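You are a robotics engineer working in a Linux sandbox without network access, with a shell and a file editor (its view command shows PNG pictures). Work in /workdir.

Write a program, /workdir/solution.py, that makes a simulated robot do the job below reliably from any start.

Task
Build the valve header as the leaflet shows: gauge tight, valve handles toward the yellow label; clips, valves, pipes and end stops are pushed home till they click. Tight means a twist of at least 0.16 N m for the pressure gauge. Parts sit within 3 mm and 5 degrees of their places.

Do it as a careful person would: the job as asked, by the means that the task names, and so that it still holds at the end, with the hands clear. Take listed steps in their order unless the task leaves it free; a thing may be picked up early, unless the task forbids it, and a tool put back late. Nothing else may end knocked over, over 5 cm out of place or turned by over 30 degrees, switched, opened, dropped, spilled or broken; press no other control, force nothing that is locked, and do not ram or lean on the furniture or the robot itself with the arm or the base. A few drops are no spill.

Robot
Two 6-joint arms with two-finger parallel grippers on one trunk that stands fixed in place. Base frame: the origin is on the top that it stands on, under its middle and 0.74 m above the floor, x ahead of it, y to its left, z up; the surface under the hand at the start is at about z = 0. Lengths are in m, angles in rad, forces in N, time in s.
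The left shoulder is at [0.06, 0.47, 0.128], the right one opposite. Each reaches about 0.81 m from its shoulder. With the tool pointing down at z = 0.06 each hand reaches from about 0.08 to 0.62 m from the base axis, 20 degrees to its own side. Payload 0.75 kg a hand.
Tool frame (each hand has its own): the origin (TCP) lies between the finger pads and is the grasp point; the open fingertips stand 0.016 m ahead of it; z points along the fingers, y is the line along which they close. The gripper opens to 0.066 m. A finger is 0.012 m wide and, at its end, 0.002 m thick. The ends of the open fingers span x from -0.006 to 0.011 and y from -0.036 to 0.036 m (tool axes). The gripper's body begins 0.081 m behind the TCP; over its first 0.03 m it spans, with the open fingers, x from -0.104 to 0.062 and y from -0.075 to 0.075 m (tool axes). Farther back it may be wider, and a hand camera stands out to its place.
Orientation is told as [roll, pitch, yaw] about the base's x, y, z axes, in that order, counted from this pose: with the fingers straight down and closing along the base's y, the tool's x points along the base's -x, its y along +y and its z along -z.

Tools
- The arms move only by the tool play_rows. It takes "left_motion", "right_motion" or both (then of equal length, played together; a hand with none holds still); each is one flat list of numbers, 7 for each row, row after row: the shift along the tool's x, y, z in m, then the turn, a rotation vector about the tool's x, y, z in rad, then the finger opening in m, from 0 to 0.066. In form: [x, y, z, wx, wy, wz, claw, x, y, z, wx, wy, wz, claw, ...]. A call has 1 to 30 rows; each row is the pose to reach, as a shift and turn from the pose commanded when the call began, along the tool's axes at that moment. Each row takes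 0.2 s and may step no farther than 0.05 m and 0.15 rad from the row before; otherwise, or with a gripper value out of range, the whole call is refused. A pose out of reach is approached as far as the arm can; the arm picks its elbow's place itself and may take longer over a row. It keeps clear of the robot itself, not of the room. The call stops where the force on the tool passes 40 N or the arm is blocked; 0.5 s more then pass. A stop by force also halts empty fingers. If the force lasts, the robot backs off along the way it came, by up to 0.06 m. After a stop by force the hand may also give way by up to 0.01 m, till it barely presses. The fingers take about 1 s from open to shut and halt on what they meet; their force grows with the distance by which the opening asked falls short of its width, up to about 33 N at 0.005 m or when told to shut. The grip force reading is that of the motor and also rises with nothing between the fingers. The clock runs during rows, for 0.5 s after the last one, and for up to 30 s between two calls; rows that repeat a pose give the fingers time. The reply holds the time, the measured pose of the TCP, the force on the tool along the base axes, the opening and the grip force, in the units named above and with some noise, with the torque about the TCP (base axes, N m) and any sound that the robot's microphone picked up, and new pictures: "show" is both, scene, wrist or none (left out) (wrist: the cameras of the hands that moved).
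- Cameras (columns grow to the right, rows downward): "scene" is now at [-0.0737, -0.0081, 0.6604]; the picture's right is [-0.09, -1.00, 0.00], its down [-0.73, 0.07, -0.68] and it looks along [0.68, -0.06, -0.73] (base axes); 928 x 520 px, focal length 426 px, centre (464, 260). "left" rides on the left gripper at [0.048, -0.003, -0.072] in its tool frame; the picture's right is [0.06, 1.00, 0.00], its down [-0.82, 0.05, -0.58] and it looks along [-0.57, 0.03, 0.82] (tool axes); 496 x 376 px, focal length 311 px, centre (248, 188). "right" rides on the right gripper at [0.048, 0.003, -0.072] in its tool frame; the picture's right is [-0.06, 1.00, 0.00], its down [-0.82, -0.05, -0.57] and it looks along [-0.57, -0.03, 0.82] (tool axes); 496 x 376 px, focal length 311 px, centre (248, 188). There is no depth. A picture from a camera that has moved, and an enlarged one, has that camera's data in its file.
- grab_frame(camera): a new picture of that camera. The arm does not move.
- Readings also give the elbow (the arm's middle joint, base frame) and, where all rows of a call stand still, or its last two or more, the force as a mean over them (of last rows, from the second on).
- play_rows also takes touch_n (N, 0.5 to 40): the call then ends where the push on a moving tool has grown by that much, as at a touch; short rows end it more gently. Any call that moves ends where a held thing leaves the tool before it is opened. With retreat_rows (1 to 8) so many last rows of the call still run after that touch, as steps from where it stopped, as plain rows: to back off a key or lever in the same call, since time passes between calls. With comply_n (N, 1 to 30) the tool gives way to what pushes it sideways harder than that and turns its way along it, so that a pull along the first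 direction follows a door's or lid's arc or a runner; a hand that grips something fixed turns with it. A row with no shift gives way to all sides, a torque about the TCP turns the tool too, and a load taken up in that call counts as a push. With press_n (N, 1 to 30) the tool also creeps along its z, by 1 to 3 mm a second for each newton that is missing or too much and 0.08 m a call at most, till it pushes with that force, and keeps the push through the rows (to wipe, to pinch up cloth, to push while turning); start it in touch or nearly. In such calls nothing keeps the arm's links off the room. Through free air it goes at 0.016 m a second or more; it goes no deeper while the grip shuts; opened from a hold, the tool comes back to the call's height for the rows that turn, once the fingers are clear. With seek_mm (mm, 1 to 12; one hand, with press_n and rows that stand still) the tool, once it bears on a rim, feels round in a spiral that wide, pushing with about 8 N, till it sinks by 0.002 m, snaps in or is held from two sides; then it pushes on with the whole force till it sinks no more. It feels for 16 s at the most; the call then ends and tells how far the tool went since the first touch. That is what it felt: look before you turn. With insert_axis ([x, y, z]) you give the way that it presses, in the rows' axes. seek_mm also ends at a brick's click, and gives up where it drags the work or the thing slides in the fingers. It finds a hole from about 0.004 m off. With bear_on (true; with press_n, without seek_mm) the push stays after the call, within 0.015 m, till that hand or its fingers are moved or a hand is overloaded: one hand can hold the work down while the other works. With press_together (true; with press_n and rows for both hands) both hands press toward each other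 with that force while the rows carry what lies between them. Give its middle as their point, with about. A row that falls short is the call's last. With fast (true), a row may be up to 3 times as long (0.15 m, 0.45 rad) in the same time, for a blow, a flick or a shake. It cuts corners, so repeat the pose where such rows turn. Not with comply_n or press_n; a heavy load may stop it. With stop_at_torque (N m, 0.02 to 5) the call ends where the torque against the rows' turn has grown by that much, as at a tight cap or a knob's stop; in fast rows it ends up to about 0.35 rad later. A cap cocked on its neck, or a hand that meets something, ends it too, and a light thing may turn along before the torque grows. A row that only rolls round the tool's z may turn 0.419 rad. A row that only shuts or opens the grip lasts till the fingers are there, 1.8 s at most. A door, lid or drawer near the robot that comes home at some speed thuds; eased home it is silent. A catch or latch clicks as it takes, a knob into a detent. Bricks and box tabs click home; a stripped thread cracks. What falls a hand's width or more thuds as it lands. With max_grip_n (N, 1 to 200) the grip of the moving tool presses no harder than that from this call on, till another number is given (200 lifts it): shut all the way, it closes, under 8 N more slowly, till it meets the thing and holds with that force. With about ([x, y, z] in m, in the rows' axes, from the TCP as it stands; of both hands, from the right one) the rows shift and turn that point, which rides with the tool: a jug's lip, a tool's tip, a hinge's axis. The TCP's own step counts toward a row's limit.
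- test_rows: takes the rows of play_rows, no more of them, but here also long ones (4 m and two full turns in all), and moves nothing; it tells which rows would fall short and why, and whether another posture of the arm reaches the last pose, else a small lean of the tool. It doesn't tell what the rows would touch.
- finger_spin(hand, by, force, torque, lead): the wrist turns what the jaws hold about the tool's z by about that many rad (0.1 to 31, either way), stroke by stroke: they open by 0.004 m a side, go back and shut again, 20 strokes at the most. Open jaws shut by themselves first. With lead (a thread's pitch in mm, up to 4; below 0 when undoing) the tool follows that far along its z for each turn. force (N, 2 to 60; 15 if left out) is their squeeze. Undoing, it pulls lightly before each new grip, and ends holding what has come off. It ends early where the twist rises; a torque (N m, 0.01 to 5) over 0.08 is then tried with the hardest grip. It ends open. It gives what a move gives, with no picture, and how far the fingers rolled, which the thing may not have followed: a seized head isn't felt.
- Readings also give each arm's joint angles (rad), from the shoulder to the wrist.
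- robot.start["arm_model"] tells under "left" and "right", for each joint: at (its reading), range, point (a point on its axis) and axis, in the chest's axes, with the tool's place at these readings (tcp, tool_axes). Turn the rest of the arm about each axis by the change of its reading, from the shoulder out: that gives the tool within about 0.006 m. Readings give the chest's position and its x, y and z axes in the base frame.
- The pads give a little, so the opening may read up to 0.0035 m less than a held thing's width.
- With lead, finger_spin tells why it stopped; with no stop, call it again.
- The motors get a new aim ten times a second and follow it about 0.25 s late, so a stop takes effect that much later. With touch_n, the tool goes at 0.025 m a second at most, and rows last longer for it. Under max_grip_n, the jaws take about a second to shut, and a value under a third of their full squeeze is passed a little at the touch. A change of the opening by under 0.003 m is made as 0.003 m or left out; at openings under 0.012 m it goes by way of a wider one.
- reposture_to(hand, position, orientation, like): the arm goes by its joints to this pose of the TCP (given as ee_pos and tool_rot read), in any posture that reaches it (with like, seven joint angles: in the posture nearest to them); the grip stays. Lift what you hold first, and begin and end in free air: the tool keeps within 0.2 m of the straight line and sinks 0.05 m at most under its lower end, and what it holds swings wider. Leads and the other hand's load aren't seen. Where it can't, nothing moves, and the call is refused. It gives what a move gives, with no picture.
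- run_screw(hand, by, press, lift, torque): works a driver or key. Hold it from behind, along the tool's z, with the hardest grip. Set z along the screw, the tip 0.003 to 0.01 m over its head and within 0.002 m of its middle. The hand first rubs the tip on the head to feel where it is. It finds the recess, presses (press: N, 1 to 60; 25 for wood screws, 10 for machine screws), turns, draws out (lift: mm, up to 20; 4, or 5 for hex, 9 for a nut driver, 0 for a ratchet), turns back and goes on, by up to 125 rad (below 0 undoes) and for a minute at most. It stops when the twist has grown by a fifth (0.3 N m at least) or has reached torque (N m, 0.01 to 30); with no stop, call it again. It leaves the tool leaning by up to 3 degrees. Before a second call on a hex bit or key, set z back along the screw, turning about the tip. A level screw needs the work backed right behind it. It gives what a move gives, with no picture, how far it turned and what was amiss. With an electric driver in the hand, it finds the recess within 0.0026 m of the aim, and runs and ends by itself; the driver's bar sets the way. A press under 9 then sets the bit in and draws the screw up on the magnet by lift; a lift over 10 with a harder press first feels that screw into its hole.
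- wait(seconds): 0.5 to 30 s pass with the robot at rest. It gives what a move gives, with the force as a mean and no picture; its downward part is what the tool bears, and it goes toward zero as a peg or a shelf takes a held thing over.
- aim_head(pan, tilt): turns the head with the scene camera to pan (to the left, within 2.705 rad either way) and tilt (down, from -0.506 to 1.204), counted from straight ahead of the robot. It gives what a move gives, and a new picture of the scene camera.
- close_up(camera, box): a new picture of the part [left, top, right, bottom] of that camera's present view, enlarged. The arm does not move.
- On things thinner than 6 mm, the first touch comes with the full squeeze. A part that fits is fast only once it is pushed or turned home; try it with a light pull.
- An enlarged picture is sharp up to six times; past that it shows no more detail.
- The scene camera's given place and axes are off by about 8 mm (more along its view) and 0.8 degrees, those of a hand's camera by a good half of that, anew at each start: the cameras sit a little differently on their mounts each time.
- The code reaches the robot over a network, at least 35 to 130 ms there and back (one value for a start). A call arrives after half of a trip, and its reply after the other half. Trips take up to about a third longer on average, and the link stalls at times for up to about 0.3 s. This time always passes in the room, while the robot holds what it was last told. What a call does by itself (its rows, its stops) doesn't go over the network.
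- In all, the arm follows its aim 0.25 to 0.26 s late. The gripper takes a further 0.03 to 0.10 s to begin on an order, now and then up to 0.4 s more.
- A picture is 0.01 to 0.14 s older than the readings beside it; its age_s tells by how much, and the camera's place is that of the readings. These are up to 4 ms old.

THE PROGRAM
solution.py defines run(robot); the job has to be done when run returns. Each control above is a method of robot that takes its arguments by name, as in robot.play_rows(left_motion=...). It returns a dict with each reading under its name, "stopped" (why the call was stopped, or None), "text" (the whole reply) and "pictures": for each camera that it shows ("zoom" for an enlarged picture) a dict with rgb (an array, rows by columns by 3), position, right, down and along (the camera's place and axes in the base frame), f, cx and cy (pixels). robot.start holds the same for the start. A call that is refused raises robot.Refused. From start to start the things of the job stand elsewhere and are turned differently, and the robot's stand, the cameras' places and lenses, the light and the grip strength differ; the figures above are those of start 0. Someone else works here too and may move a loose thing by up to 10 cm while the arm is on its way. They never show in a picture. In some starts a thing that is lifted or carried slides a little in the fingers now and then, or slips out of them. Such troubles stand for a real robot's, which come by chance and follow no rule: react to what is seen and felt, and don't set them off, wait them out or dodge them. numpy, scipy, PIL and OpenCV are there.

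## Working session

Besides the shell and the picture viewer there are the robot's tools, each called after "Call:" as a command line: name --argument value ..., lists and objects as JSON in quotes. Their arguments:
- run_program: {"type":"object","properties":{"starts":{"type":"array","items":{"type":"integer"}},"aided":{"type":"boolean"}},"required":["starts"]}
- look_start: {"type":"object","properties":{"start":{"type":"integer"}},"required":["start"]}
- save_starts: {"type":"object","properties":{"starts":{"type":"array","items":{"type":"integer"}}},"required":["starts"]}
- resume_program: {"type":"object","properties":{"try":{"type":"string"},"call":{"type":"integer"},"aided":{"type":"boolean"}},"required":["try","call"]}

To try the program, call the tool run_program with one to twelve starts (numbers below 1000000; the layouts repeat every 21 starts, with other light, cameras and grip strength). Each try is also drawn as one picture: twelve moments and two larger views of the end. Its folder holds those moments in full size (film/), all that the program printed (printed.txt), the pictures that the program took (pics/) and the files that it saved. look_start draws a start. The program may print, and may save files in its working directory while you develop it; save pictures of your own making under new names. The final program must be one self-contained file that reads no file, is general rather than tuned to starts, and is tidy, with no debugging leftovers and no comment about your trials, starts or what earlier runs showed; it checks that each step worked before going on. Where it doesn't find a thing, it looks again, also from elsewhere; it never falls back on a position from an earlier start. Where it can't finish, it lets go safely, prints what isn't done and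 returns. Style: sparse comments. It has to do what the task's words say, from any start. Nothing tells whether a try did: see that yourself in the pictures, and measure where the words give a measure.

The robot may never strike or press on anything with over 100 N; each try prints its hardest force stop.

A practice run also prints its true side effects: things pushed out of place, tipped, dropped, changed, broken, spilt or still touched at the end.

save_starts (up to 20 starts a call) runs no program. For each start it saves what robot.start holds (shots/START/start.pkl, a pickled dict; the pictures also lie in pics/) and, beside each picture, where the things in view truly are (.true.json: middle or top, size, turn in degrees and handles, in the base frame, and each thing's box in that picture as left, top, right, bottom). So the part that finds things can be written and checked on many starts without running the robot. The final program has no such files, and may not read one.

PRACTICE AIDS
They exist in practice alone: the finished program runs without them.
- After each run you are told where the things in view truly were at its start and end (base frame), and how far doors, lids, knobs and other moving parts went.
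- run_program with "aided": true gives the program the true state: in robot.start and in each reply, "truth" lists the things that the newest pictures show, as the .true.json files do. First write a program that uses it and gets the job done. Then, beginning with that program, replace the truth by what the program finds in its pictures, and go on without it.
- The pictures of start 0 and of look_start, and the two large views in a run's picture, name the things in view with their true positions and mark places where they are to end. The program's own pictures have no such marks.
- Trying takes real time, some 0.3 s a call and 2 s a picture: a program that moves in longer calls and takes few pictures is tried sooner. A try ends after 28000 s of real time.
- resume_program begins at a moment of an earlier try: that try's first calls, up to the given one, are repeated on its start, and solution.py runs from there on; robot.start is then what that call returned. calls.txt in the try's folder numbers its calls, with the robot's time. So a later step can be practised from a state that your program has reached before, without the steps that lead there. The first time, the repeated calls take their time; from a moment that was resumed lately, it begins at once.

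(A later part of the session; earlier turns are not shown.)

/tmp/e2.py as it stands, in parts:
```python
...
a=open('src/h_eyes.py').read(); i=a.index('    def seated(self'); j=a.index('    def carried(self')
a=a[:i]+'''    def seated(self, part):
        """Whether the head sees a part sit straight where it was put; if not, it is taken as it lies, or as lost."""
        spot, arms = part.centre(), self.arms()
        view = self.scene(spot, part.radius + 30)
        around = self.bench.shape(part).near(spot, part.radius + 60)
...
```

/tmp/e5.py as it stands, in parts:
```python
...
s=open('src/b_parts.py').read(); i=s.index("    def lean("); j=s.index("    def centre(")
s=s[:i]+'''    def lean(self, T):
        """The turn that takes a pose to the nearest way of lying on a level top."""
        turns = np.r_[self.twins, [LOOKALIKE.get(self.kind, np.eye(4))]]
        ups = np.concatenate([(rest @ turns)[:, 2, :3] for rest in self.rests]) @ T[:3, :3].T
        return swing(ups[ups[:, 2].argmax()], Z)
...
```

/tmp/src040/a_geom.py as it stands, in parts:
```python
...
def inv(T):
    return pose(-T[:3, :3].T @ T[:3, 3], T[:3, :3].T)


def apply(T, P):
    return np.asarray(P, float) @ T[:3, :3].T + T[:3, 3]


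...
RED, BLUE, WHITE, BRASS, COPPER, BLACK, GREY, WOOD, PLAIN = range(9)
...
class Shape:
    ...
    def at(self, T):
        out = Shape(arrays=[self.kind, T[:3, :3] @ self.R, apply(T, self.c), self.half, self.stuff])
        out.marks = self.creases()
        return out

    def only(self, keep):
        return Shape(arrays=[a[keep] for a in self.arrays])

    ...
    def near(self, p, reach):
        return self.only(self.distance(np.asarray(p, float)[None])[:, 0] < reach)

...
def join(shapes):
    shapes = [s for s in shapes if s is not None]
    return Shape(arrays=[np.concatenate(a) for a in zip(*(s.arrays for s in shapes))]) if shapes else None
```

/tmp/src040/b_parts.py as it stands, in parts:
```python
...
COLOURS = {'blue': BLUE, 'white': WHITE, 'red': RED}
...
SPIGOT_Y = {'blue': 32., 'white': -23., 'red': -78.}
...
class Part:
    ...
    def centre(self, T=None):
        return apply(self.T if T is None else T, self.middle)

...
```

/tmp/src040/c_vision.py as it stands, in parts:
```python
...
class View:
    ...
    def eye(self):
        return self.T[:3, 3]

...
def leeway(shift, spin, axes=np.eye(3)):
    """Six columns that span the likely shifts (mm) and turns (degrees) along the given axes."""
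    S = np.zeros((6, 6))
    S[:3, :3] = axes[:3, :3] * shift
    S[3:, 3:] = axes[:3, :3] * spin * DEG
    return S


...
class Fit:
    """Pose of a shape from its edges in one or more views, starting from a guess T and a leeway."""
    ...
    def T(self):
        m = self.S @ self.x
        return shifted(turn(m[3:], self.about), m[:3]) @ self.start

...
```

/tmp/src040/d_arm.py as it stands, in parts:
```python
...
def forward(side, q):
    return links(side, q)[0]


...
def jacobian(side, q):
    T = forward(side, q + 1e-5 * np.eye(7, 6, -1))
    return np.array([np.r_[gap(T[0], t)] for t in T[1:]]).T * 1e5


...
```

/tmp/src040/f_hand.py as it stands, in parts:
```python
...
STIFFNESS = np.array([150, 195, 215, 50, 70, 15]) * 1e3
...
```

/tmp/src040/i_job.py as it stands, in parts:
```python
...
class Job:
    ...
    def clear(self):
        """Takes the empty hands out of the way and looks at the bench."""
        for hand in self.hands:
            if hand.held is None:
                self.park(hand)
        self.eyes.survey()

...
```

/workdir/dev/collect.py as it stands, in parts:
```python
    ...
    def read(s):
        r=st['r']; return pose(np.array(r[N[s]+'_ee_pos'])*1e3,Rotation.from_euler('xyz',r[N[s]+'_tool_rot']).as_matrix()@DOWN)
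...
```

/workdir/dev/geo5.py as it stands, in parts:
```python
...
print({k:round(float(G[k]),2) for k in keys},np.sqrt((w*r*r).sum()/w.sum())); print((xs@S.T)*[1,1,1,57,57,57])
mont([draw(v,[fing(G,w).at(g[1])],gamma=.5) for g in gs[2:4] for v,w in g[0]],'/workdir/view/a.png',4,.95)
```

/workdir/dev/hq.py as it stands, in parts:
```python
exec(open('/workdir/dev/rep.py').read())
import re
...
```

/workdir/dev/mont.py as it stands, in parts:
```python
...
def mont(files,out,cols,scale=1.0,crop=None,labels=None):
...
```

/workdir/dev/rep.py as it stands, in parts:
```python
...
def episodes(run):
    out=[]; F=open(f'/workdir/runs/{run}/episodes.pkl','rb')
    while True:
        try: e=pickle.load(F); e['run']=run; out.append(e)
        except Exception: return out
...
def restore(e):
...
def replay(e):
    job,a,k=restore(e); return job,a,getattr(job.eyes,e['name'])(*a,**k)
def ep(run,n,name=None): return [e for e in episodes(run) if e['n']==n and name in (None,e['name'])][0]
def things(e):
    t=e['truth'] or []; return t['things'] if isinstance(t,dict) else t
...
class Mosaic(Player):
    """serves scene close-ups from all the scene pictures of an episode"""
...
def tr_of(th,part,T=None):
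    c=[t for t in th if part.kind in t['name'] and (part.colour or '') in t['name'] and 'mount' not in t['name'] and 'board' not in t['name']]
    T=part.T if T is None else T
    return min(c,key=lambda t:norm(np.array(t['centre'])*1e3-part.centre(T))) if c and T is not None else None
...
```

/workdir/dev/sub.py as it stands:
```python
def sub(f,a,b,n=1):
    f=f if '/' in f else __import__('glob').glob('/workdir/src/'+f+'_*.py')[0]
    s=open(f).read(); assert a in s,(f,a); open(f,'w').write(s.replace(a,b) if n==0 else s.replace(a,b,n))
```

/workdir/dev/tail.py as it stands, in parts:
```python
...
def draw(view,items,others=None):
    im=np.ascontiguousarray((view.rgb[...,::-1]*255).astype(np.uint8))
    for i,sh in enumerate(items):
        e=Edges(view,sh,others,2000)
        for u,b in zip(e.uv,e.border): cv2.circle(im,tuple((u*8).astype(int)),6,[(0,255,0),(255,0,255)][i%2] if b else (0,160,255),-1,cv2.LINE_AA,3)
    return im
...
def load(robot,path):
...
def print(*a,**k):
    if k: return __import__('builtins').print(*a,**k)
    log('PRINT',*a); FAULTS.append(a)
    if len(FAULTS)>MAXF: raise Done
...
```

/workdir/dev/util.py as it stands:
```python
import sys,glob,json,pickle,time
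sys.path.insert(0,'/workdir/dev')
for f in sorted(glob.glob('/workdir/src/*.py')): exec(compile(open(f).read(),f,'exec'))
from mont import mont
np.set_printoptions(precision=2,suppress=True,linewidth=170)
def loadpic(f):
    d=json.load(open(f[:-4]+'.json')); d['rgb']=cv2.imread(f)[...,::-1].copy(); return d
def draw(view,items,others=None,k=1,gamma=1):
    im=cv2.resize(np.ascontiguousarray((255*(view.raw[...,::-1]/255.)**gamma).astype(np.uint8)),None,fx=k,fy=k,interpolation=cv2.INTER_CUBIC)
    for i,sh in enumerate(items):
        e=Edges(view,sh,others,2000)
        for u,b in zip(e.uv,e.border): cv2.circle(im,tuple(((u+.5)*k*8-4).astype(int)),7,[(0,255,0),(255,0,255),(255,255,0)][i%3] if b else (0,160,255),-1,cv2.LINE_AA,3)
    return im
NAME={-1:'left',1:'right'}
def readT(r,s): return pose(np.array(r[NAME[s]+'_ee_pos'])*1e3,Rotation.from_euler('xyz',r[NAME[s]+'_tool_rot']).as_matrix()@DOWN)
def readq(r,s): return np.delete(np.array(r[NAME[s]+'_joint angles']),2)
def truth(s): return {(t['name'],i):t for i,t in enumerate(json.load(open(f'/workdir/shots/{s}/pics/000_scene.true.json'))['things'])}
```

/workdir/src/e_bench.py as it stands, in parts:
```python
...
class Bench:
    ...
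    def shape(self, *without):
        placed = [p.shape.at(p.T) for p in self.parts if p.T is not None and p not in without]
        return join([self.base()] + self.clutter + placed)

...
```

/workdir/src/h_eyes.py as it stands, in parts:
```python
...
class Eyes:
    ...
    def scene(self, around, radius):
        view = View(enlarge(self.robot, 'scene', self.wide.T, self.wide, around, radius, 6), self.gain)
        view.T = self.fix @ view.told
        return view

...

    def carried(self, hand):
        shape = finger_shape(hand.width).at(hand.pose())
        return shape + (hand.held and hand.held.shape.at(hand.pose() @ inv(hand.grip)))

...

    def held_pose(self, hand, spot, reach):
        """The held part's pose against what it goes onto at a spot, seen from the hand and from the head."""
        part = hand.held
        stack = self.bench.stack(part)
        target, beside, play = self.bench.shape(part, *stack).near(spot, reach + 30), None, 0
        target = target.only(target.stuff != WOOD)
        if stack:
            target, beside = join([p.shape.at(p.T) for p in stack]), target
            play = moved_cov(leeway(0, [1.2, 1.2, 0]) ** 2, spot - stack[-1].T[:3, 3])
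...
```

```bash
cd /workdir && cat > /tmp/v.py <<'E'
exec(open('/workdir/dev/rep.py').read())
FITS=[]
f0=Fit.__init__
def fi(s,*a,**k): f0(s,*a,**k); s.Ts=[v.T.copy() for v in s.views]; FITS.append(s)
Fit.__init__=fi
ims=[]
for arg in sys.argv[1:]:
    run,n=arg.split(':'); FITS.clear(); e=ep('040_start'+run,int(n),'held_pose'); job,a,r=replay(e)
    for f in FITS[:2]:
        f.views[0].T=f.Ts[0]
        im=draw(f.views[0],[f.shape.at(f.T)],f.others); ims.append(cv2.resize(im,None,fx=376/im.shape[0],fy=376/im.shape[0],interpolation=cv2.INTER_AREA))
    print(arg,[(t['name'],(np.array(t['centre'])*1e3),t['tilt']) for t in things(e) if 'red' in t['name'] and 'tray' not in t['name']])
rows=[np.hstack(ims[i:i+2]) for i in range(0,len(ims),2)]
cv2.imwrite('/workdir/view/a.png',np.vstack(rows))
E
python3 /tmp/v.py 50:597 50:617 50:660
```

```text
50:597 [('red push-fit valve', array([432., -26., 105.]), 2), ('red pipe length', array([426., -24., 161.]), 2), ('red end stop', array([424., -25., 218.]), 0)]
50:617 [('red push-fit valve', array([432., -25., 105.]), 3), ('red pipe length', array([427., -23., 161.]), 3), ('red end stop', array([424., -27., 220.]), 1)]
50:660 [('red push-fit valve', array([432., -25., 105.]), 3), ('red pipe length', array([427., -22., 161.]), 3), ('red end stop', array([423., -26., 221.]), 1)]
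```

View /workdir/view/a.png

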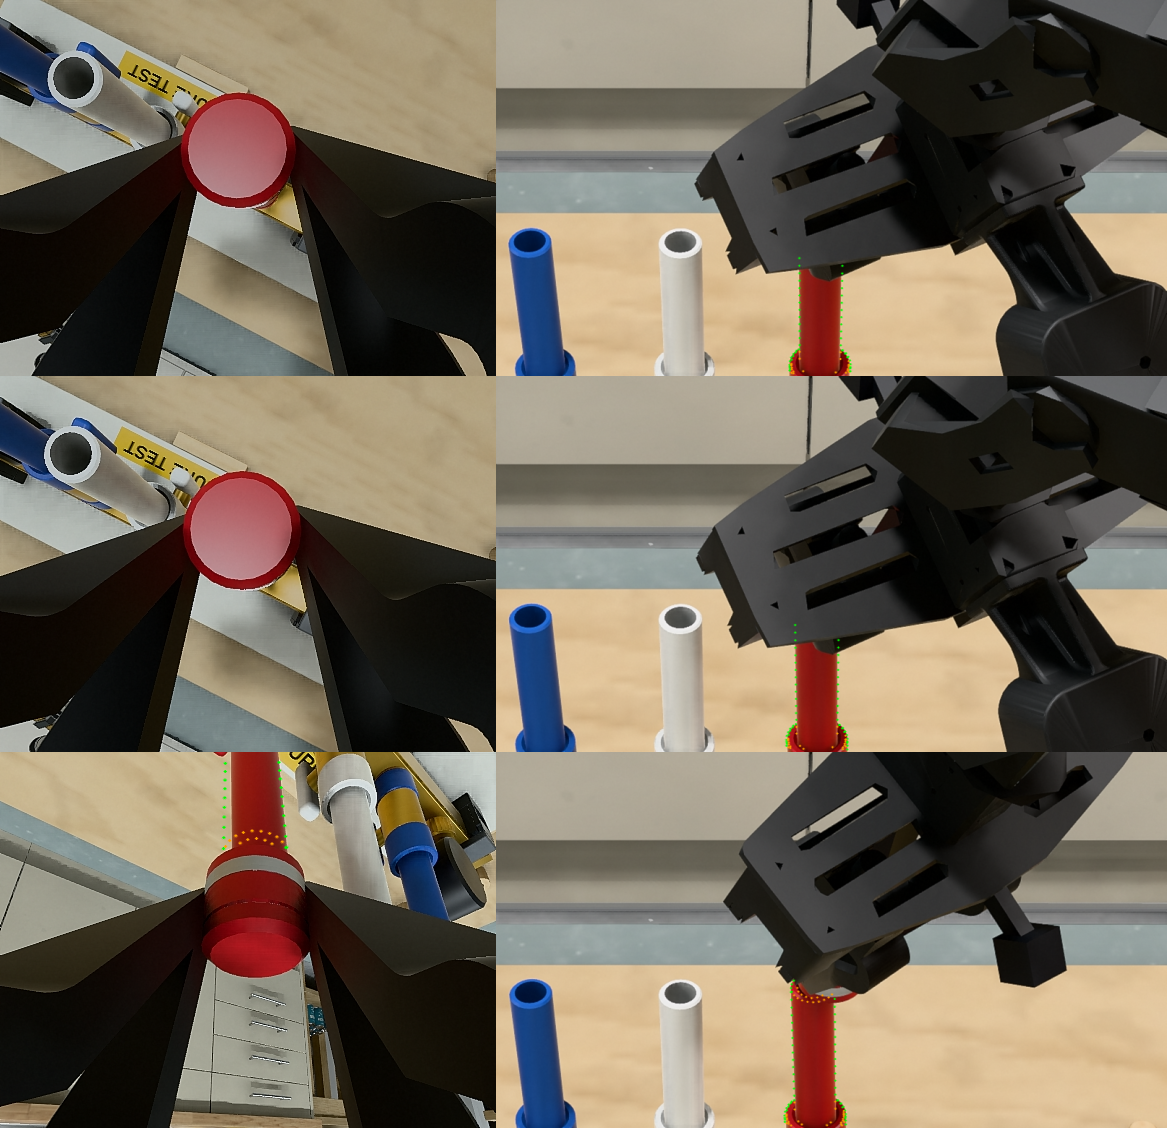

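```bash
cd /workdir && cp /tmp/src040/h_eyes.py /tmp/src040/e_bench.py src/ && python3 - <<'E'
exec(open('dev/sub.py').read())
sub('h','''    def carried(self, hand):''','''    def leans(self):
        """How the fitted valves, with all that is on them, lean in their play: a turn for each colour."""
        spot, arms = apply(self.bench['header'].T, [0, SPIGOT_Y['white'], 70]), self.arms()
        view = self.scene(spot, 85)
        around = self.bench.shape().near(spot, 110)
        sight = Fit([view], around.only(around.stuff != WOOD), np.eye(4), leeway([1.5, 1.5, 4], .1, view.T), arms, spot, tries=250)
        view.T = inv(sight.T) @ view.T
        out = {}
        for colour in COLOURS:
            stack = [p for p in self.bench.parts if p.home and p.colour == colour]
            fit = Fit([view], join([p.shape.at(p.T) for p in stack]), np.eye(4), leeway(.25, [1.5, 1.5, .1]),
                      arms + self.bench.shape(*stack).near(spot, 110), self.bench[colour + ' valve'].T[:3, 3], tries=250)
            out[colour] = fit.T if fit.score > .25 else np.eye(4)
        return out

    def carried(self, hand):''')
E
cat > /tmp/l.py <<'E'
exec(open('/workdir/dev/rep.py').read())
FITS=[]
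f0=Fit.__init__
def fi(s,*a,**k): f0(s,*a,**k); FITS.append(s)
Fit.__init__=fi
ims=[]
for run in sys.argv[1:]:
    run='040_start'+run
    for e in episodes(run):
        if e['name']!='survey' or not e['pics']: continue
        job,a,k=restore(e); b=job.bench
        if not b['red valve'].home or b['blue stop'].home and 0: continue
        job.eyes.robot=Mosaic(e,dict(f=job.eyes.wide.f,centre=job.eyes.wide.centre)); FITS.clear()
        L=job.eyes.leans(); th={t['name']:t for t in things(e)}; s=''
        H=np.array(th['brass header']['centre'])*1e3
        for c,f in zip(COLOURS,FITS[1:]):
            p=b[c+' pipe'] if b[c+' pipe'].home else b[c+' valve']; m=p.centre(); t=tr_of(things(e),p)
            tt=np.array(t['centre'])*1e3-H-[7*(p.kind=='valve'),9.3+SPIGOT_Y[c],0]
            s+=' | %s%s %.2f %s true %s'%(c[0],p.kind[0],f.score,(apply(L[c],m)-m)[:2].round(1),tt[:2].round(0))
        print(run[-2:],e['n'],'%.2f'%FITS[0].score,s)
        if b['blue pipe'].home and not b['red stop'].home: ims.append(draw(FITS[0].views[0],[f.shape.at(f.T) for f in FITS[1:]]))
mont(ims,'/workdir/view/a.png',2,.7)
E
python3 /tmp/l.py 44 47 50 52
```

```text
44 442 0.41  | bv 0.52 [0.2 0.1] true [ 0. -0.] | wv 0.50 [-0.   0.3] true [0. 1.] | rv 0.56 [-0.5 -0.2] true [ 0. -0.]
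44 468 0.42  | bv 0.53 [0.3 0.1] true [ 0. -0.] | wv 0.50 [0.1 0.2] true [0. 1.] | rp 0.57 [-0.6 -0.1] true [ 0. -0.]
44 493 0.41  | bv 0.54 [0.1 0. ] true [ 0. -0.] | wp 0.47 [0.1 0.4] true [0. 1.] | rp 0.57 [-0.9 -0.2] true [ 0. -0.]
44 519 0.41  | bp 0.52 [-0.7  0.2] true [0. 1.] | wp 0.47 [0.4 0.3] true [0. 1.] | rp 0.57 [-0.5 -0.2] true [ 0. -0.]
44 565 0.38  | bp 0.53 [-0.3  0.4] true [ 0. -0.] | wp 0.46 [0.6 0.4] true [ 0. -0.] | rp 0.58 [-0.4 -0.4] true [-1. -0.]
44 595 0.39  | bp 0.52 [-0.3  0.4] true [ 0. -0.] | wp 0.43 [0.2 0.6] true [0. 1.] | rp 0.58 [-0.2 -0.2] true [-1. -0.]
44 626 0.40  | bp 0.55 [-0.2 -0.5] true [ 0. -1.] | wp 0.43 [0.3 0.3] true [ 0. -0.] | rp 0.58 [ 0.  -0.1] true [ 0. -0.]
47 449 0.39  | bv 0.50 [-0.  0.] true [ 0. -0.] | wv 0.49 [0.4 0.3] true [ 0. -0.] | rv 0.55 [-0.   0.2] true [ 0. -0.]
47 481 0.38  | bv 0.51 [ 0. -0.] true [ 0. -0.] | wv 0.49 [0.4 0.3] true [ 0. -0.] | rp 0.56 [0.5 0.3] true [ 0. -0.]
47 507 0.38  | bv 0.50 [ 0. -0.] true [ 0. -0.] | wp 0.47 [0.9 0.2] true [ 0. -0.] | rp 0.57 [0.3 0.3] true [ 0. -0.]
47 539 0.40  | bp 0.49 [ 0.2 -0.3] true [ 0. -1.] | wp 0.46 [0.7 0.2] true [ 0. -0.] | rp 0.57 [0.2 0.4] true [ 0. -0.]
47 622 0.39  | bp 0.51 [ 0.  -0.1] true [ 0. -0.] | wp 0.44 [0.5 0.1] true [ 0. -0.] | rp 0.56 [0.3 0.3] true [ 0. -0.]
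47 650 0.41  | bp 0.49 [ 0.  -0.3] true [ 0. -0.] | wp 0.42 [0.1 0.1] true [ 0. -0.] | rp 0.57 [0.2 0.1] true [ 0. -0.]
47 704 0.38  | bp 0.50 [ 0.1 -0.1] true [ 0. -1.] | wp 0.36 [0.1 0.3] true [ 0. -0.] | rp 0.55 [0.1 0.1] true [ 0. -0.]
50 461 0.33  | bv 0.42 [-0.3  0.3] true [0. 1.] | wv 0.46 [-0.  -0.6] true [ 0. -0.] | rv 0.45 [-0.5 -0.1] true [ 0. -0.]
50 491 0.33  | bv 0.41 [-0.3 -0.1] true [ 0. -0.] | wv 0.45 [-0.3 -0.4] true [ 0. -1.] | rp 0.41 [-0.8  0.3] true [0. 1.]
50 521 0.33  | bv 0.42 [-0.3 -0. ] true [ 0. -0.] | wp 0.43 [-0.7 -0.3] true [ 0. -0.] | rp 0.41 [-0.9  0.4] true [ 0. -0.]
50 553 0.32  | bp 0.39 [-1.1 -0.2] true [0. 1.] | wp 0.43 [-1.2 -0.5] true [ 0. -0.] | rp 0.41 [-1.1  0.3] true [ 0. -0.]
50 561 0.32  | bp 0.40 [-1.1 -0.2] true [0. 1.] | wp 0.43 [-1.1 -0.5] true [ 0. -0.] | rp 0.41 [-1.1  0.3] true [ 0. -0.]
52 627 0.30  | bv 0.45 [-0.1 -0.3] true [ 0. -0.] | wv 0.42 [0.1 0. ] true [ 0. -0.] | rv 0.51 [0.6 1.7] true [0. 1.]
52 660 0.30  | bv 0.45 [-0.1 -0.3] true [ 0. -0.] | wv 0.43 [ 0.1 -0. ] true [ 0. -0.] | rp 0.49 [-0.4  1.6] true [0. 2.]
52 692 0.29  | bv 0.43 [ 0.  -0.2] true [ 0. -0.] | wp 0.41 [-0.5 -0.7] true [-1. -0.] | rp 0.48 [-0.4  1.1] true [0. 1.]
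52 718 0.30  | bp 0.44 [-0.2 -0.8] true [ 0. -0.] | wp 0.43 [ 0.  -0.8] true [ 0. -0.] | rp 0.50 [-0.3  0.9] true [0. 1.]
52 842 0.34  | bp 0.43 [-0.5 -0.4] true [ 0. -0.] | wp 0.37 [ 0.1 -0.1] true [ 0. -0.] | rp 0.42 [-0. -0.] true [ 0. -0.]
52 874 0.34  | bp 0.43 [-0.4 -0.6] true [ 0. -0.] | wp 0.36 [0.  0.1] true [ 0. -0.] | rp 0.43 [-0.1 -0.1] true [ 0. -0.]
52 906 0.34  | bp 0.43 [ 0.1 -0.1] true [ 0. -0.] | wp 0.33 [0.1 0.1] true [ 0. -0.] | rp 0.42 [-0.  0.] true [ 0. -0.]
```

View /workdir/view/a.png

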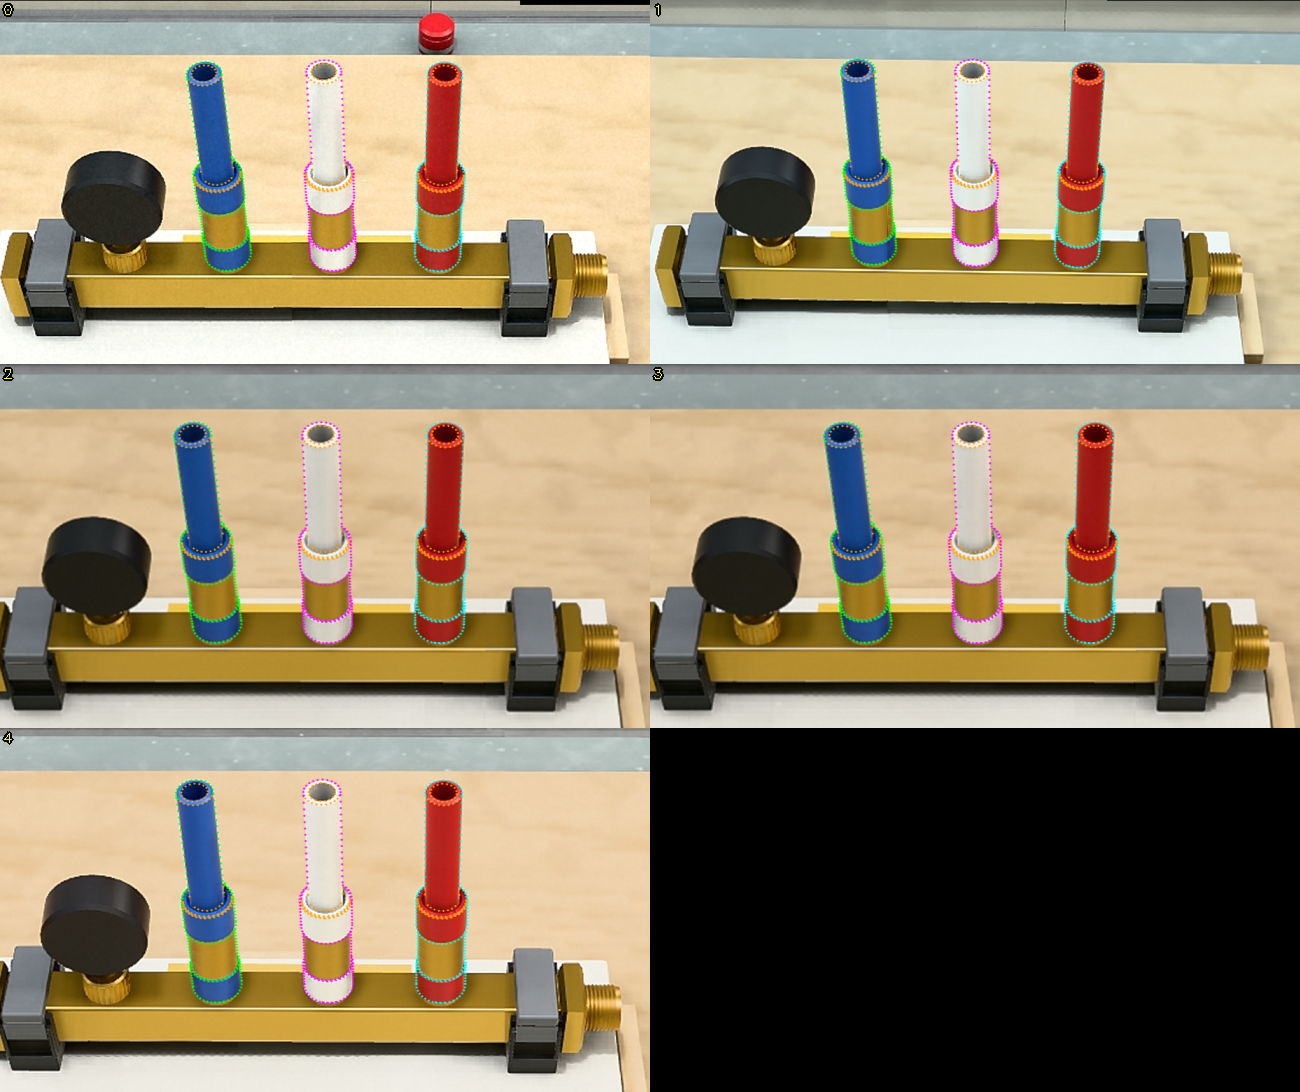

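```bash
cd /workdir && awk -F'[][]' '$2>=561 && $2<=590' runs/040_start50/log.txt | cut -c1-200; python3 - <<'E'
exec(open('/workdir/dev/rep.py').read())
for e in episodes('040_start50'):
    if 550<e['n']<600: print(e['n'],e['name'],[(t['name'][4:8],(np.array(t['centre'])*1e3).round().tolist(),t['tilt']) for t in things(e) if ('red' in t['name'] or 'header' in t['name']) and 'tray' not in t['name']])
E
```

```text
[561]   inspect red stop 2 None (array([ 450.3, -370.9,   10.6]), array([-0., -0., 10.]))
[561] plan red stop right w 24 firm True cost 0.5 z [-1.4 -5.3 -8.3] at [ 450.3 -370.9   10.6] 0s
[563]   locate right 0.00 n12 [ 0.6 -0.4 -0.1][-0.1 -0.  -0.2]
[564]   spot red stop [-0.9  0.9 -1.5][0.7 0.7 0.1]
[565]     slide [-1.  -1.   0.2][ 0.1 -0.3 -0.2] F [-2.9 -1.  -0.5] load 0.0
[566]   locate right 0.06 n11 [ 0.8  0.4 -0.3][-0.1  0.1 -0.1]
[567]   spot red stop [-0.4 -0.5  0.3][-0.2  0.1  0.1]
[568]     slide [-0.6 -0.1 -1.8][-0.2  0.2 -0.1] F [-0.5  0.3 -1.3] load 0.0
[569]     jaws 0 -> 22.4 33.3
[570]     slide [-0.8 -0.2 -1.5][-0.   0.2  0.3] F [ 1.5  0.7 -1.3] load 0.1
[571]   grip 0.58 w22.4 [ 1.4 -0.1 -0.3][ 0.3 -0.   0.2] true[ 453. -365.   37.] -3.0 0
[571]  put True [426.  -40.1 187. ] z [ 4.9  2.6 -8.3] 0s
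[573]   grip 0.66 w22.4 [-0.   0.2  0. ][-0.4  0.  -0.2] true[426. -29. 234.] 130.0 1
[574]   locate right 0.43 n201 [2.7 0.1 0.5][ 0.1 -0.6 -0.6]
[575]     slide [-0.4  0.1 -1.3][-0.3 -0.   0.1] F [-1.9 -0.5 -0.9] load 0.1
[577]   held 0.70 off [ 0.1  0.8 -1.1] tilt [ 0.5 -1. ] yaw -0.9 dgrip [-0.  -0.5  0. ][1.1 0.  0.8] true[424. -27. 220.] 131.0 0
[578]     tap [0. 0.] -> [ 1.6  0.8 15.2] F [2.8 3.5 4. ]
[579]     tap [-0.9 -0.3] -> [ 0.4  0.7 15.2] F [4.5 7.6 6.5]
[580]     tap [-1.2 -1.4] -> [-0.2 -0.2 15.4] F [3.5 5.9 4.2]
[581]     tap [-0.5 -2.1] -> [ 1.3 -1.3 15.5] F [3.2 2.3 4.5]
[582]     tap [-2.5 -1.2] -> [-2.6  0.4 15.4] F [-1.  -0.4  2.7]
[583]     tap [-1.6 -2.3] -> [ 1.5 -2.1 15.8] F [4.9 6.2 6.9]
[584]     tap [-2.1 -2. ] -> [-0.9 -0.3 15.5] F [5.5 7.4 7.3]
[585]     tap [-2.   0.5] -> [-1.3  2.3 15.2] F [-2.1 -1.5  1.3]
[586]     tap [-1.8 -3. ] -> [-1.2 -5.  15.5] F [-3.5 -6.5  0.9]
[586] NOTE feel red stop False 9
[587]     slide [-0.5 -0.2 -1.4][-0.1  0.1  0. ] F [-1.  -1.3 -2. ] load 0.1
[588]   grip 0.68 w22.4 [ 0.  -0.2 -0.1][ 0.5 -0.   0.2] true[422. -32. 225.] 131.0 1
[589]     slide [-0.5 -2.6  2.5][-0.2 -0.   0.1] F [-5.  -7.7 -3.7] load 0.1
553 survey [('s he', [424.0, 43.0, 66.0], 0), ('push', [431.0, -26.0, 105.0], 0), ('pipe', [424.0, -26.0, 160.0], 0), ('end ', [521.0, -336.0, 11.0], 0)]
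555 locate [('s he', [424.0, 43.0, 66.0], 0), ('push', [431.0, -26.0, 105.0], 0), ('pipe', [424.0, -26.0, 160.0], 0), ('end ', [454.0, -364.0, 11.0], 0), ('e he', [485.0, 50.0, 16.0], 0), ('er m', [424.0, 51.0, 42.0], 0)]
556 spot [('s he', [424.0, 43.0, 66.0], 0), ('push', [431.0, -26.0, 105.0], 0), ('pipe', [424.0, -26.0, 160.0], 0), ('end ', [454.0, -364.0, 11.0], 0), ('e he', [485.0, 50.0, 16.0], 0), ('er m', [424.0, 51.0, 42.0], 0)]
561 survey [('s he', [424.0, 43.0, 66.0], 0), ('push', [431.0, -26.0, 105.0], 0), ('pipe', [424.0, -26.0, 160.0], 0), ('end ', [454.0, -364.0, 11.0], 0)]
563 locate [('s he', [424.0, 43.0, 66.0], 0), ('push', [431.0, -26.0, 105.0], 0), ('pipe', [424.0, -26.0, 160.0], 0), ('end ', [454.0, -364.0, 11.0], 0), ('er m', [424.0, 51.0, 42.0], 0), ('e he', [485.0, 50.0, 16.0], 0)]
564 spot [('s he', [424.0, 43.0, 66.0], 0), ('push', [431.0, -26.0, 105.0], 0), ('pipe', [424.0, -26.0, 160.0], 0), ('end ', [454.0, -364.0, 11.0], 0), ('er m', [424.0, 51.0, 42.0], 0), ('e he', [485.0, 50.0, 16.0], 0)]
564 ends [('s he', [424.0, 43.0, 66.0], 0), ('push', [431.0, -26.0, 105.0], 0), ('pipe', [424.0, -26.0, 160.0], 0), ('end ', [454.0, -364.0, 11.0], 0), ('er m', [424.0, 51.0, 42.0], 0), ('e he', [485.0, 50.0, 16.0], 0)]
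566 locate [('s he', [424.0, 43.0, 66.0], 0), ('push', [431.0, -26.0, 105.0], 0), ('pipe', [424.0, -26.0, 160.0], 0), ('end ', [454.0, -364.0, 11.0], 0), ('er m', [424.0, 51.0, 42.0], 0), ('e he', [485.0, 50.0, 16.0], 0)]
567 spot [('s he', [424.0, 43.0, 66.0], 0), ('push', [431.0, -26.0, 105.0], 0), ('pipe', [424.0, -26.0, 160.0], 0), ('end ', [454.0, -364.0, 11.0], 0), ('er m', [424.0, 51.0, 42.0], 0), ('e he', [485.0, 50.0, 16.0], 0)]
567 ends [('s he', [424.0, 43.0, 66.0], 0), ('push', [431.0, -26.0, 105.0], 0), ('pipe', [424.0, -26.0, 160.0], 0), ('end ', [454.0, -364.0, 11.0], 0), ('er m', [424.0, 51.0, 42.0], 0), ('e he', [485.0, 50.0, 16.0], 0)]
571 check_grip [('s he', [424.0, 43.0, 66.0], 0), ('push', [431.0, -26.0, 105.0], 0), ('pipe', [424.0, -26.0, 160.0], 0), ('end ', [453.0, -365.0, 37.0], 0), ('er m', [424.0, 51.0, 42.0], 0), ('e he', [485.0, 50.0, 16.0], 0)]
573 check_grip [('s he', [424.0, 43.0, 66.0], 0), ('push', [431.0, -26.0, 105.0], 0), ('pipe', [424.0, -26.0, 160.0], 0), ('end ', [426.0, -29.0, 234.0], 1), ('er m', [424.0, 51.0, 42.0], 0), ('e he', [485.0, 50.0, 16.0], 0)]
574 locate [('s he', [424.0, 43.0, 66.0], 0), ('push', [431.0, -26.0, 105.0], 0), ('pipe', [424.0, -26.0, 160.0], 0), ('end ', [426.0, -29.0, 234.0], 1), ('er m', [424.0, 51.0, 42.0], 0), ('e he', [485.0, 50.0, 16.0], 0)]
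577 held_pose [('s he', [424.0, 43.0, 66.0], 0), ('push', [431.0, -26.0, 105.0], 0), ('pipe', [424.0, -26.0, 160.0], 0), ('end ', [424.0, -27.0, 220.0], 0), ('er m', [424.0, 51.0, 42.0], 0), ('e he', [485.0, 50.0, 16.0], 0)]
588 check_grip [('s he', [424.0, 43.0, 66.0], 0), ('push', [432.0, -26.0, 105.0], 2), ('pipe', [426.0, -24.0, 161.0], 2), ('end ', [422.0, -32.0, 225.0], 1), ('er m', [424.0, 51.0, 42.0], 0), ('e he', [485.0, 50.0, 16.0], 0)]
591 held_pose [('s he', [424.0, 43.0, 66.0], 0), ('push', [432.0, -26.0, 105.0], 2), ('pipe', [426.0, -24.0, 161.0], 2), ('end ', [424.0, -30.0, 223.0], 2), ('er m', [424.0, 51.0, 42.0], 0), ('e he', [485.0, 50.0, 16.0], 0)]
594 held_pose [('s he', [424.0, 43.0, 66.0], 0), ('push', [432.0, -26.0, 105.0], 2), ('pipe', [426.0, -24.0, 161.0], 2), ('end ', [426.0, -28.0, 221.0], 2), ('er m', [424.0, 51.0, 42.0], 0), ('e he', [485.0, 50.0, 16.0], 0)]
597 held_pose [('s he', [424.0, 43.0, 66.0], 0), ('push', [432.0, -26.0, 105.0], 2), ('pipe', [426.0, -24.0, 161.0], 2), ('end ', [424.0, -25.0, 218.0], 0), ('er m', [424.0, 51.0, 42.0], 0), ('e he', [485.0, 50.0, 16.0], 0)]
```

```bash
cd /workdir && cat > /tmp/d.py <<'E'
exec(open('/workdir/dev/util.py').read())
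rows={}
for d in sorted(glob.glob('/workdir/runs/040*')):
    F=open(d+'/servo.pkl','rb')
    while True:
        try: r=pickle.load(F)
        except Exception: break
        if not r['held'] or len(r['path'])<7: continue
        P=forward(r['side'],r['path'])[:,:3,3]; p=forward(r['side'],r['q'])[:3,3]
        if np.abs(P[2:,:2]-P[-1,:2]).max()>.9 or P[2,2]-P[-1,2]<8 or np.abs(P[2]-P[3]).max()>1e-3: continue
        over=p[2]-P[-1,2]
        J=jacobian(r['side'],r['q'])[:3]; c=J@(J[2]/STIFFNESS)
        rows.setdefault(r['held'].split()[-1],[]).append(np.r_[over,(p-P[-1])[:2],c[:2]/c[2]*over,c[2]])
for k,R in rows.items():
    R=np.array(R); hit=R[:,0]>4
    print(k,len(R),'free: n',(~hit).sum(),'rms',np.sqrt((R[~hit,1:3]**2).mean(0)),'hit: rms',np.sqrt((R[hit,1:3]**2).mean(0)),'pred rms',np.sqrt((R[hit,3:5]**2).mean(0)),'slope',[round(R[hit,1+i]@R[hit,3+i]/(R[hit,3+i]@R[hit,3+i]),2) for i in (0,1)],'mm/N',R[:,5].mean())
    if k=='stop': print(R[hit][::12].round(1))
E
python3 /tmp/d.py; grep -n "def jacobian" -A6 src/d_arm.py
```

```text
header 18 free: n 12 rms [0.95 1.05] hit: rms [2.01 0.32] pred rms [1.04 1.26] slope [np.float64(1.85), np.float64(-0.11)] mm/N 2.44072047358491
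clip 120 free: n 16 rms [0.93 0.69] hit: rms [1.29 0.9 ] pred rms [1.85 1.82] slope [np.float64(0.38), np.float64(0.25)] mm/N 1.7100203839384884
gauge 13 free: n 6 rms [0.48 0.73] hit: rms [1.27 0.77] pred rms [1.25 1.01] slope [np.float64(0.9), np.float64(0.13)] mm/N 2.014180659392021
valve 57 free: n 24 rms [0.69 1.16] hit: rms [1.08 1.33] pred rms [0.85 1.08] slope [np.float64(0.49), np.float64(0.94)] mm/N 2.7249671367473995
pipe 48 free: n 25 rms [0.92 0.63] hit: rms [0.83 1.45] pred rms [0.39 0.78] slope [np.float64(1.5), np.float64(1.24)] mm/N 2.6680542769494573
stop 373 free: n 21 rms [0.69 0.57] hit: rms [1.08 1.17] pred rms [0.37 0.63] slope [np.float64(1.46), np.float64(1.35)] mm/N 2.6657724835466836
[[ 8.9 -1.  -0.4  0.1 -1.   2.5]
 [ 4.2  0.7 -0.3  0.1  0.3  3.3]
 [ 6.6  0.7 -0.7  0.1  0.5  3.3]
 [ 6.9  0.4  1.8  0.7  0.4  2.6]
 [ 7.   2.   0.9  0.8  0.4  2.6]
 [ 6.7  0.1 -0.6  0.5  0.4  2.5]
 [ 6.4  0.9  0.8  0.5  0.3  2.5]
 [ 7.3  1.4  1.   0.3  0.8  2.5]
 [ 7.3  0.8  2.4  0.2  0.8  2.5]
 [ 8.3  1.7  1.1  0.1  1.1  2.6]
 [ 8.1 -0.1  2.2  0.2  1.1  2.6]
 [ 7.8 -0.3  1.4  0.1  1.1  2.6]
 [ 7.   0.5  1.8 -0.2  0.7  2.6]
 [ 7.   0.8  0.4 -0.2  0.8  2.6]
 [ 7.  -0.1 -0.4  0.2  0.1  2.6]
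 [ 6.9 -0.5  0.4  0.2  0.1  2.6]
 [ 5.5  0.9 -0.6  0.1  0.   2.6]
 [ 5.3 -0.1 -0.   0.   0.1  2.7]
 [ 6.6  1.6  0.3 -0.   0.6  2.6]
 [ 6.6  0.9  0.4 -0.   0.6  2.6]
 [ 6.4  1.1 -0.1 -0.   0.5  2.7]
 [ 8.1  0.7  1.9  0.6  0.6  2.8]
 [ 8.   2.5  0.7  0.6  0.6  2.8]
 [ 6.8  0.4  2.5  0.3  0.8  2.5]
 [ 6.8  0.3  2.7  0.3  0.8  2.6]
 [ 6.7  0.3 -0.1  0.1  0.4  3.3]
 [ 7.9  1.8 -0.3  0.4  0.9  2.5]
 [ 8.1 -0.7  0.2  0.4  0.9  2.5]
 [ 7.8 -0.2  0.8  0.6  0.4  2.6]
 [ 4.9  0.6  0.1 -0.   0.3  3.2]]
64:def jacobian(side, q):
65-    T = forward(side, q + 1e-5 * np.eye(7, 6, -1))
66-    return np.array([np.r_[gap(T[0], t)] for t in T[1:]]).T * 1e5
67-
68-
69-def lens(side):
70-    """The hand camera's stated pose in the tool's axes."""
```

```bash
cd /workdir && sed -i 's/leeway(\[1.5, 1.5, 4\], .1, view.T)/leeway([1.5, 1.5, 4], .6, view.T)/' src/h_eyes.py && python3 /tmp/l.py 45 46 50 51 52 | grep -v " bv "
```

```text
45 606 0.42  | bp 0.51 [-0.1  0.1] true [ 0. -0.] | wp 0.45 [ 0.4 -0.1] true [ 0. -0.] | rp 0.52 [0.  0.4] true [ 0. -0.]
45 638 0.43  | bp 0.51 [-0.2  0.1] true [ 0. -0.] | wp 0.45 [0.2 0.1] true [ 0. -0.] | rp 0.52 [ 0.1 -0.1] true [ 0. -1.]
45 673 0.37  | bp 0.49 [-0.5  0.2] true [ 0. -0.] | wp 0.42 [ 0.4 -1. ] true [ 0. -1.] | rp 0.51 [-0.   0.1] true [ 0. -0.]
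45 724 0.38  | bp 0.47 [-0.1  0. ] true [ 0. -0.] | wp 0.40 [ 0.4 -0.4] true [ 0. -0.] | rp 0.53 [0.1 0.1] true [ 0. -0.]
46 539 0.40  | bp 0.48 [-0.3  0.2] true [ 0. -0.] | wp 0.41 [0.4 0.3] true [ 0. -0.] | rp 0.49 [-0.   0.2] true [ 0. -0.]
46 545 0.40  | bp 0.46 [-0.2  0. ] true [ 0. -0.] | wp 0.41 [0.4 0.3] true [ 0. -0.] | rp 0.50 [0.  0.2] true [ 0. -0.]
46 579 0.41  | bp 0.45 [-0.6 -0. ] true [ 0. -0.] | wp 0.41 [-0.1  0.3] true [ 0. -0.] | rp 0.51 [ 0. -0.] true [ 1. -0.]
46 609 0.40  | bp 0.47 [-0.6 -0. ] true [ 0. -0.] | wp 0.38 [0.1 0.2] true [ 0. -0.] | rp 0.51 [-0.1 -0.1] true [ 0. -0.]
46 642 0.41  | bp 0.49 [-0. -0.] true [ 0. -0.] | wp 0.39 [0.2 0.2] true [ 0. -0.] | rp 0.51 [-0.1 -0.1] true [ 0. -0.]
50 553 0.35  | bp 0.41 [-0.3  0. ] true [0. 1.] | wp 0.42 [-0.3 -0.3] true [ 0. -0.] | rp 0.42 [-0.3  0.5] true [ 0. -0.]
50 561 0.35  | bp 0.40 [-0.4  0. ] true [0. 1.] | wp 0.42 [-0.3 -0.3] true [ 0. -0.] | rp 0.42 [-0.3  0.5] true [ 0. -0.]
51 652 0.39  | bp 0.46 [0.1 0.2] true [ 0. -0.] | wp 0.44 [1.  0.3] true [0. 1.] | rp 0.50 [ 0.6 -0.7] true [ 0. -0.]
51 682 0.40  | bp 0.45 [-0.6  0.2] true [ 0. -0.] | wp 0.45 [0.1 0.1] true [0. 1.] | rp 0.48 [ 0.1 -0.2] true [ 0. -0.]
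51 711 0.37  | bp 0.45 [-0.7  0.3] true [ 0. -0.] | wp 0.45 [ 0.5 -0.4] true [ 1. -0.] | rp 0.48 [0.  0.2] true [ 0. -0.]
51 774 0.39  | bp 0.48 [-0.9 -0.7] true [-1. -1.] | wp 0.44 [ 0. -0.] true [ 0. -0.] | rp 0.49 [-0.4  0. ] true [ 0. -0.]
52 718 0.32  | bp 0.44 [-0.  -0.3] true [ 0. -0.] | wp 0.44 [ 0.5 -0.1] true [ 0. -0.] | rp 0.52 [0.4 1.5] true [0. 1.]
52 842 0.38  | bp 0.45 [-0.7 -0.4] true [ 0. -0.] | wp 0.44 [-0.1 -0. ] true [ 0. -0.] | rp 0.52 [0. 0.] true [ 0. -0.]
52 874 0.36  | bp 0.43 [-0.6 -0.9] true [ 0. -0.] | wp 0.39 [-0.   0.1] true [ 0. -0.] | rp 0.45 [ 0. -0.] true [ 0. -0.]
52 906 0.38  | bp 0.47 [-0.  -0.2] true [ 0. -0.] | wp 0.41 [0.  0.1] true [ 0. -0.] | rp 0.51 [ 0.1 -0. ] true [ 0. -0.]
```

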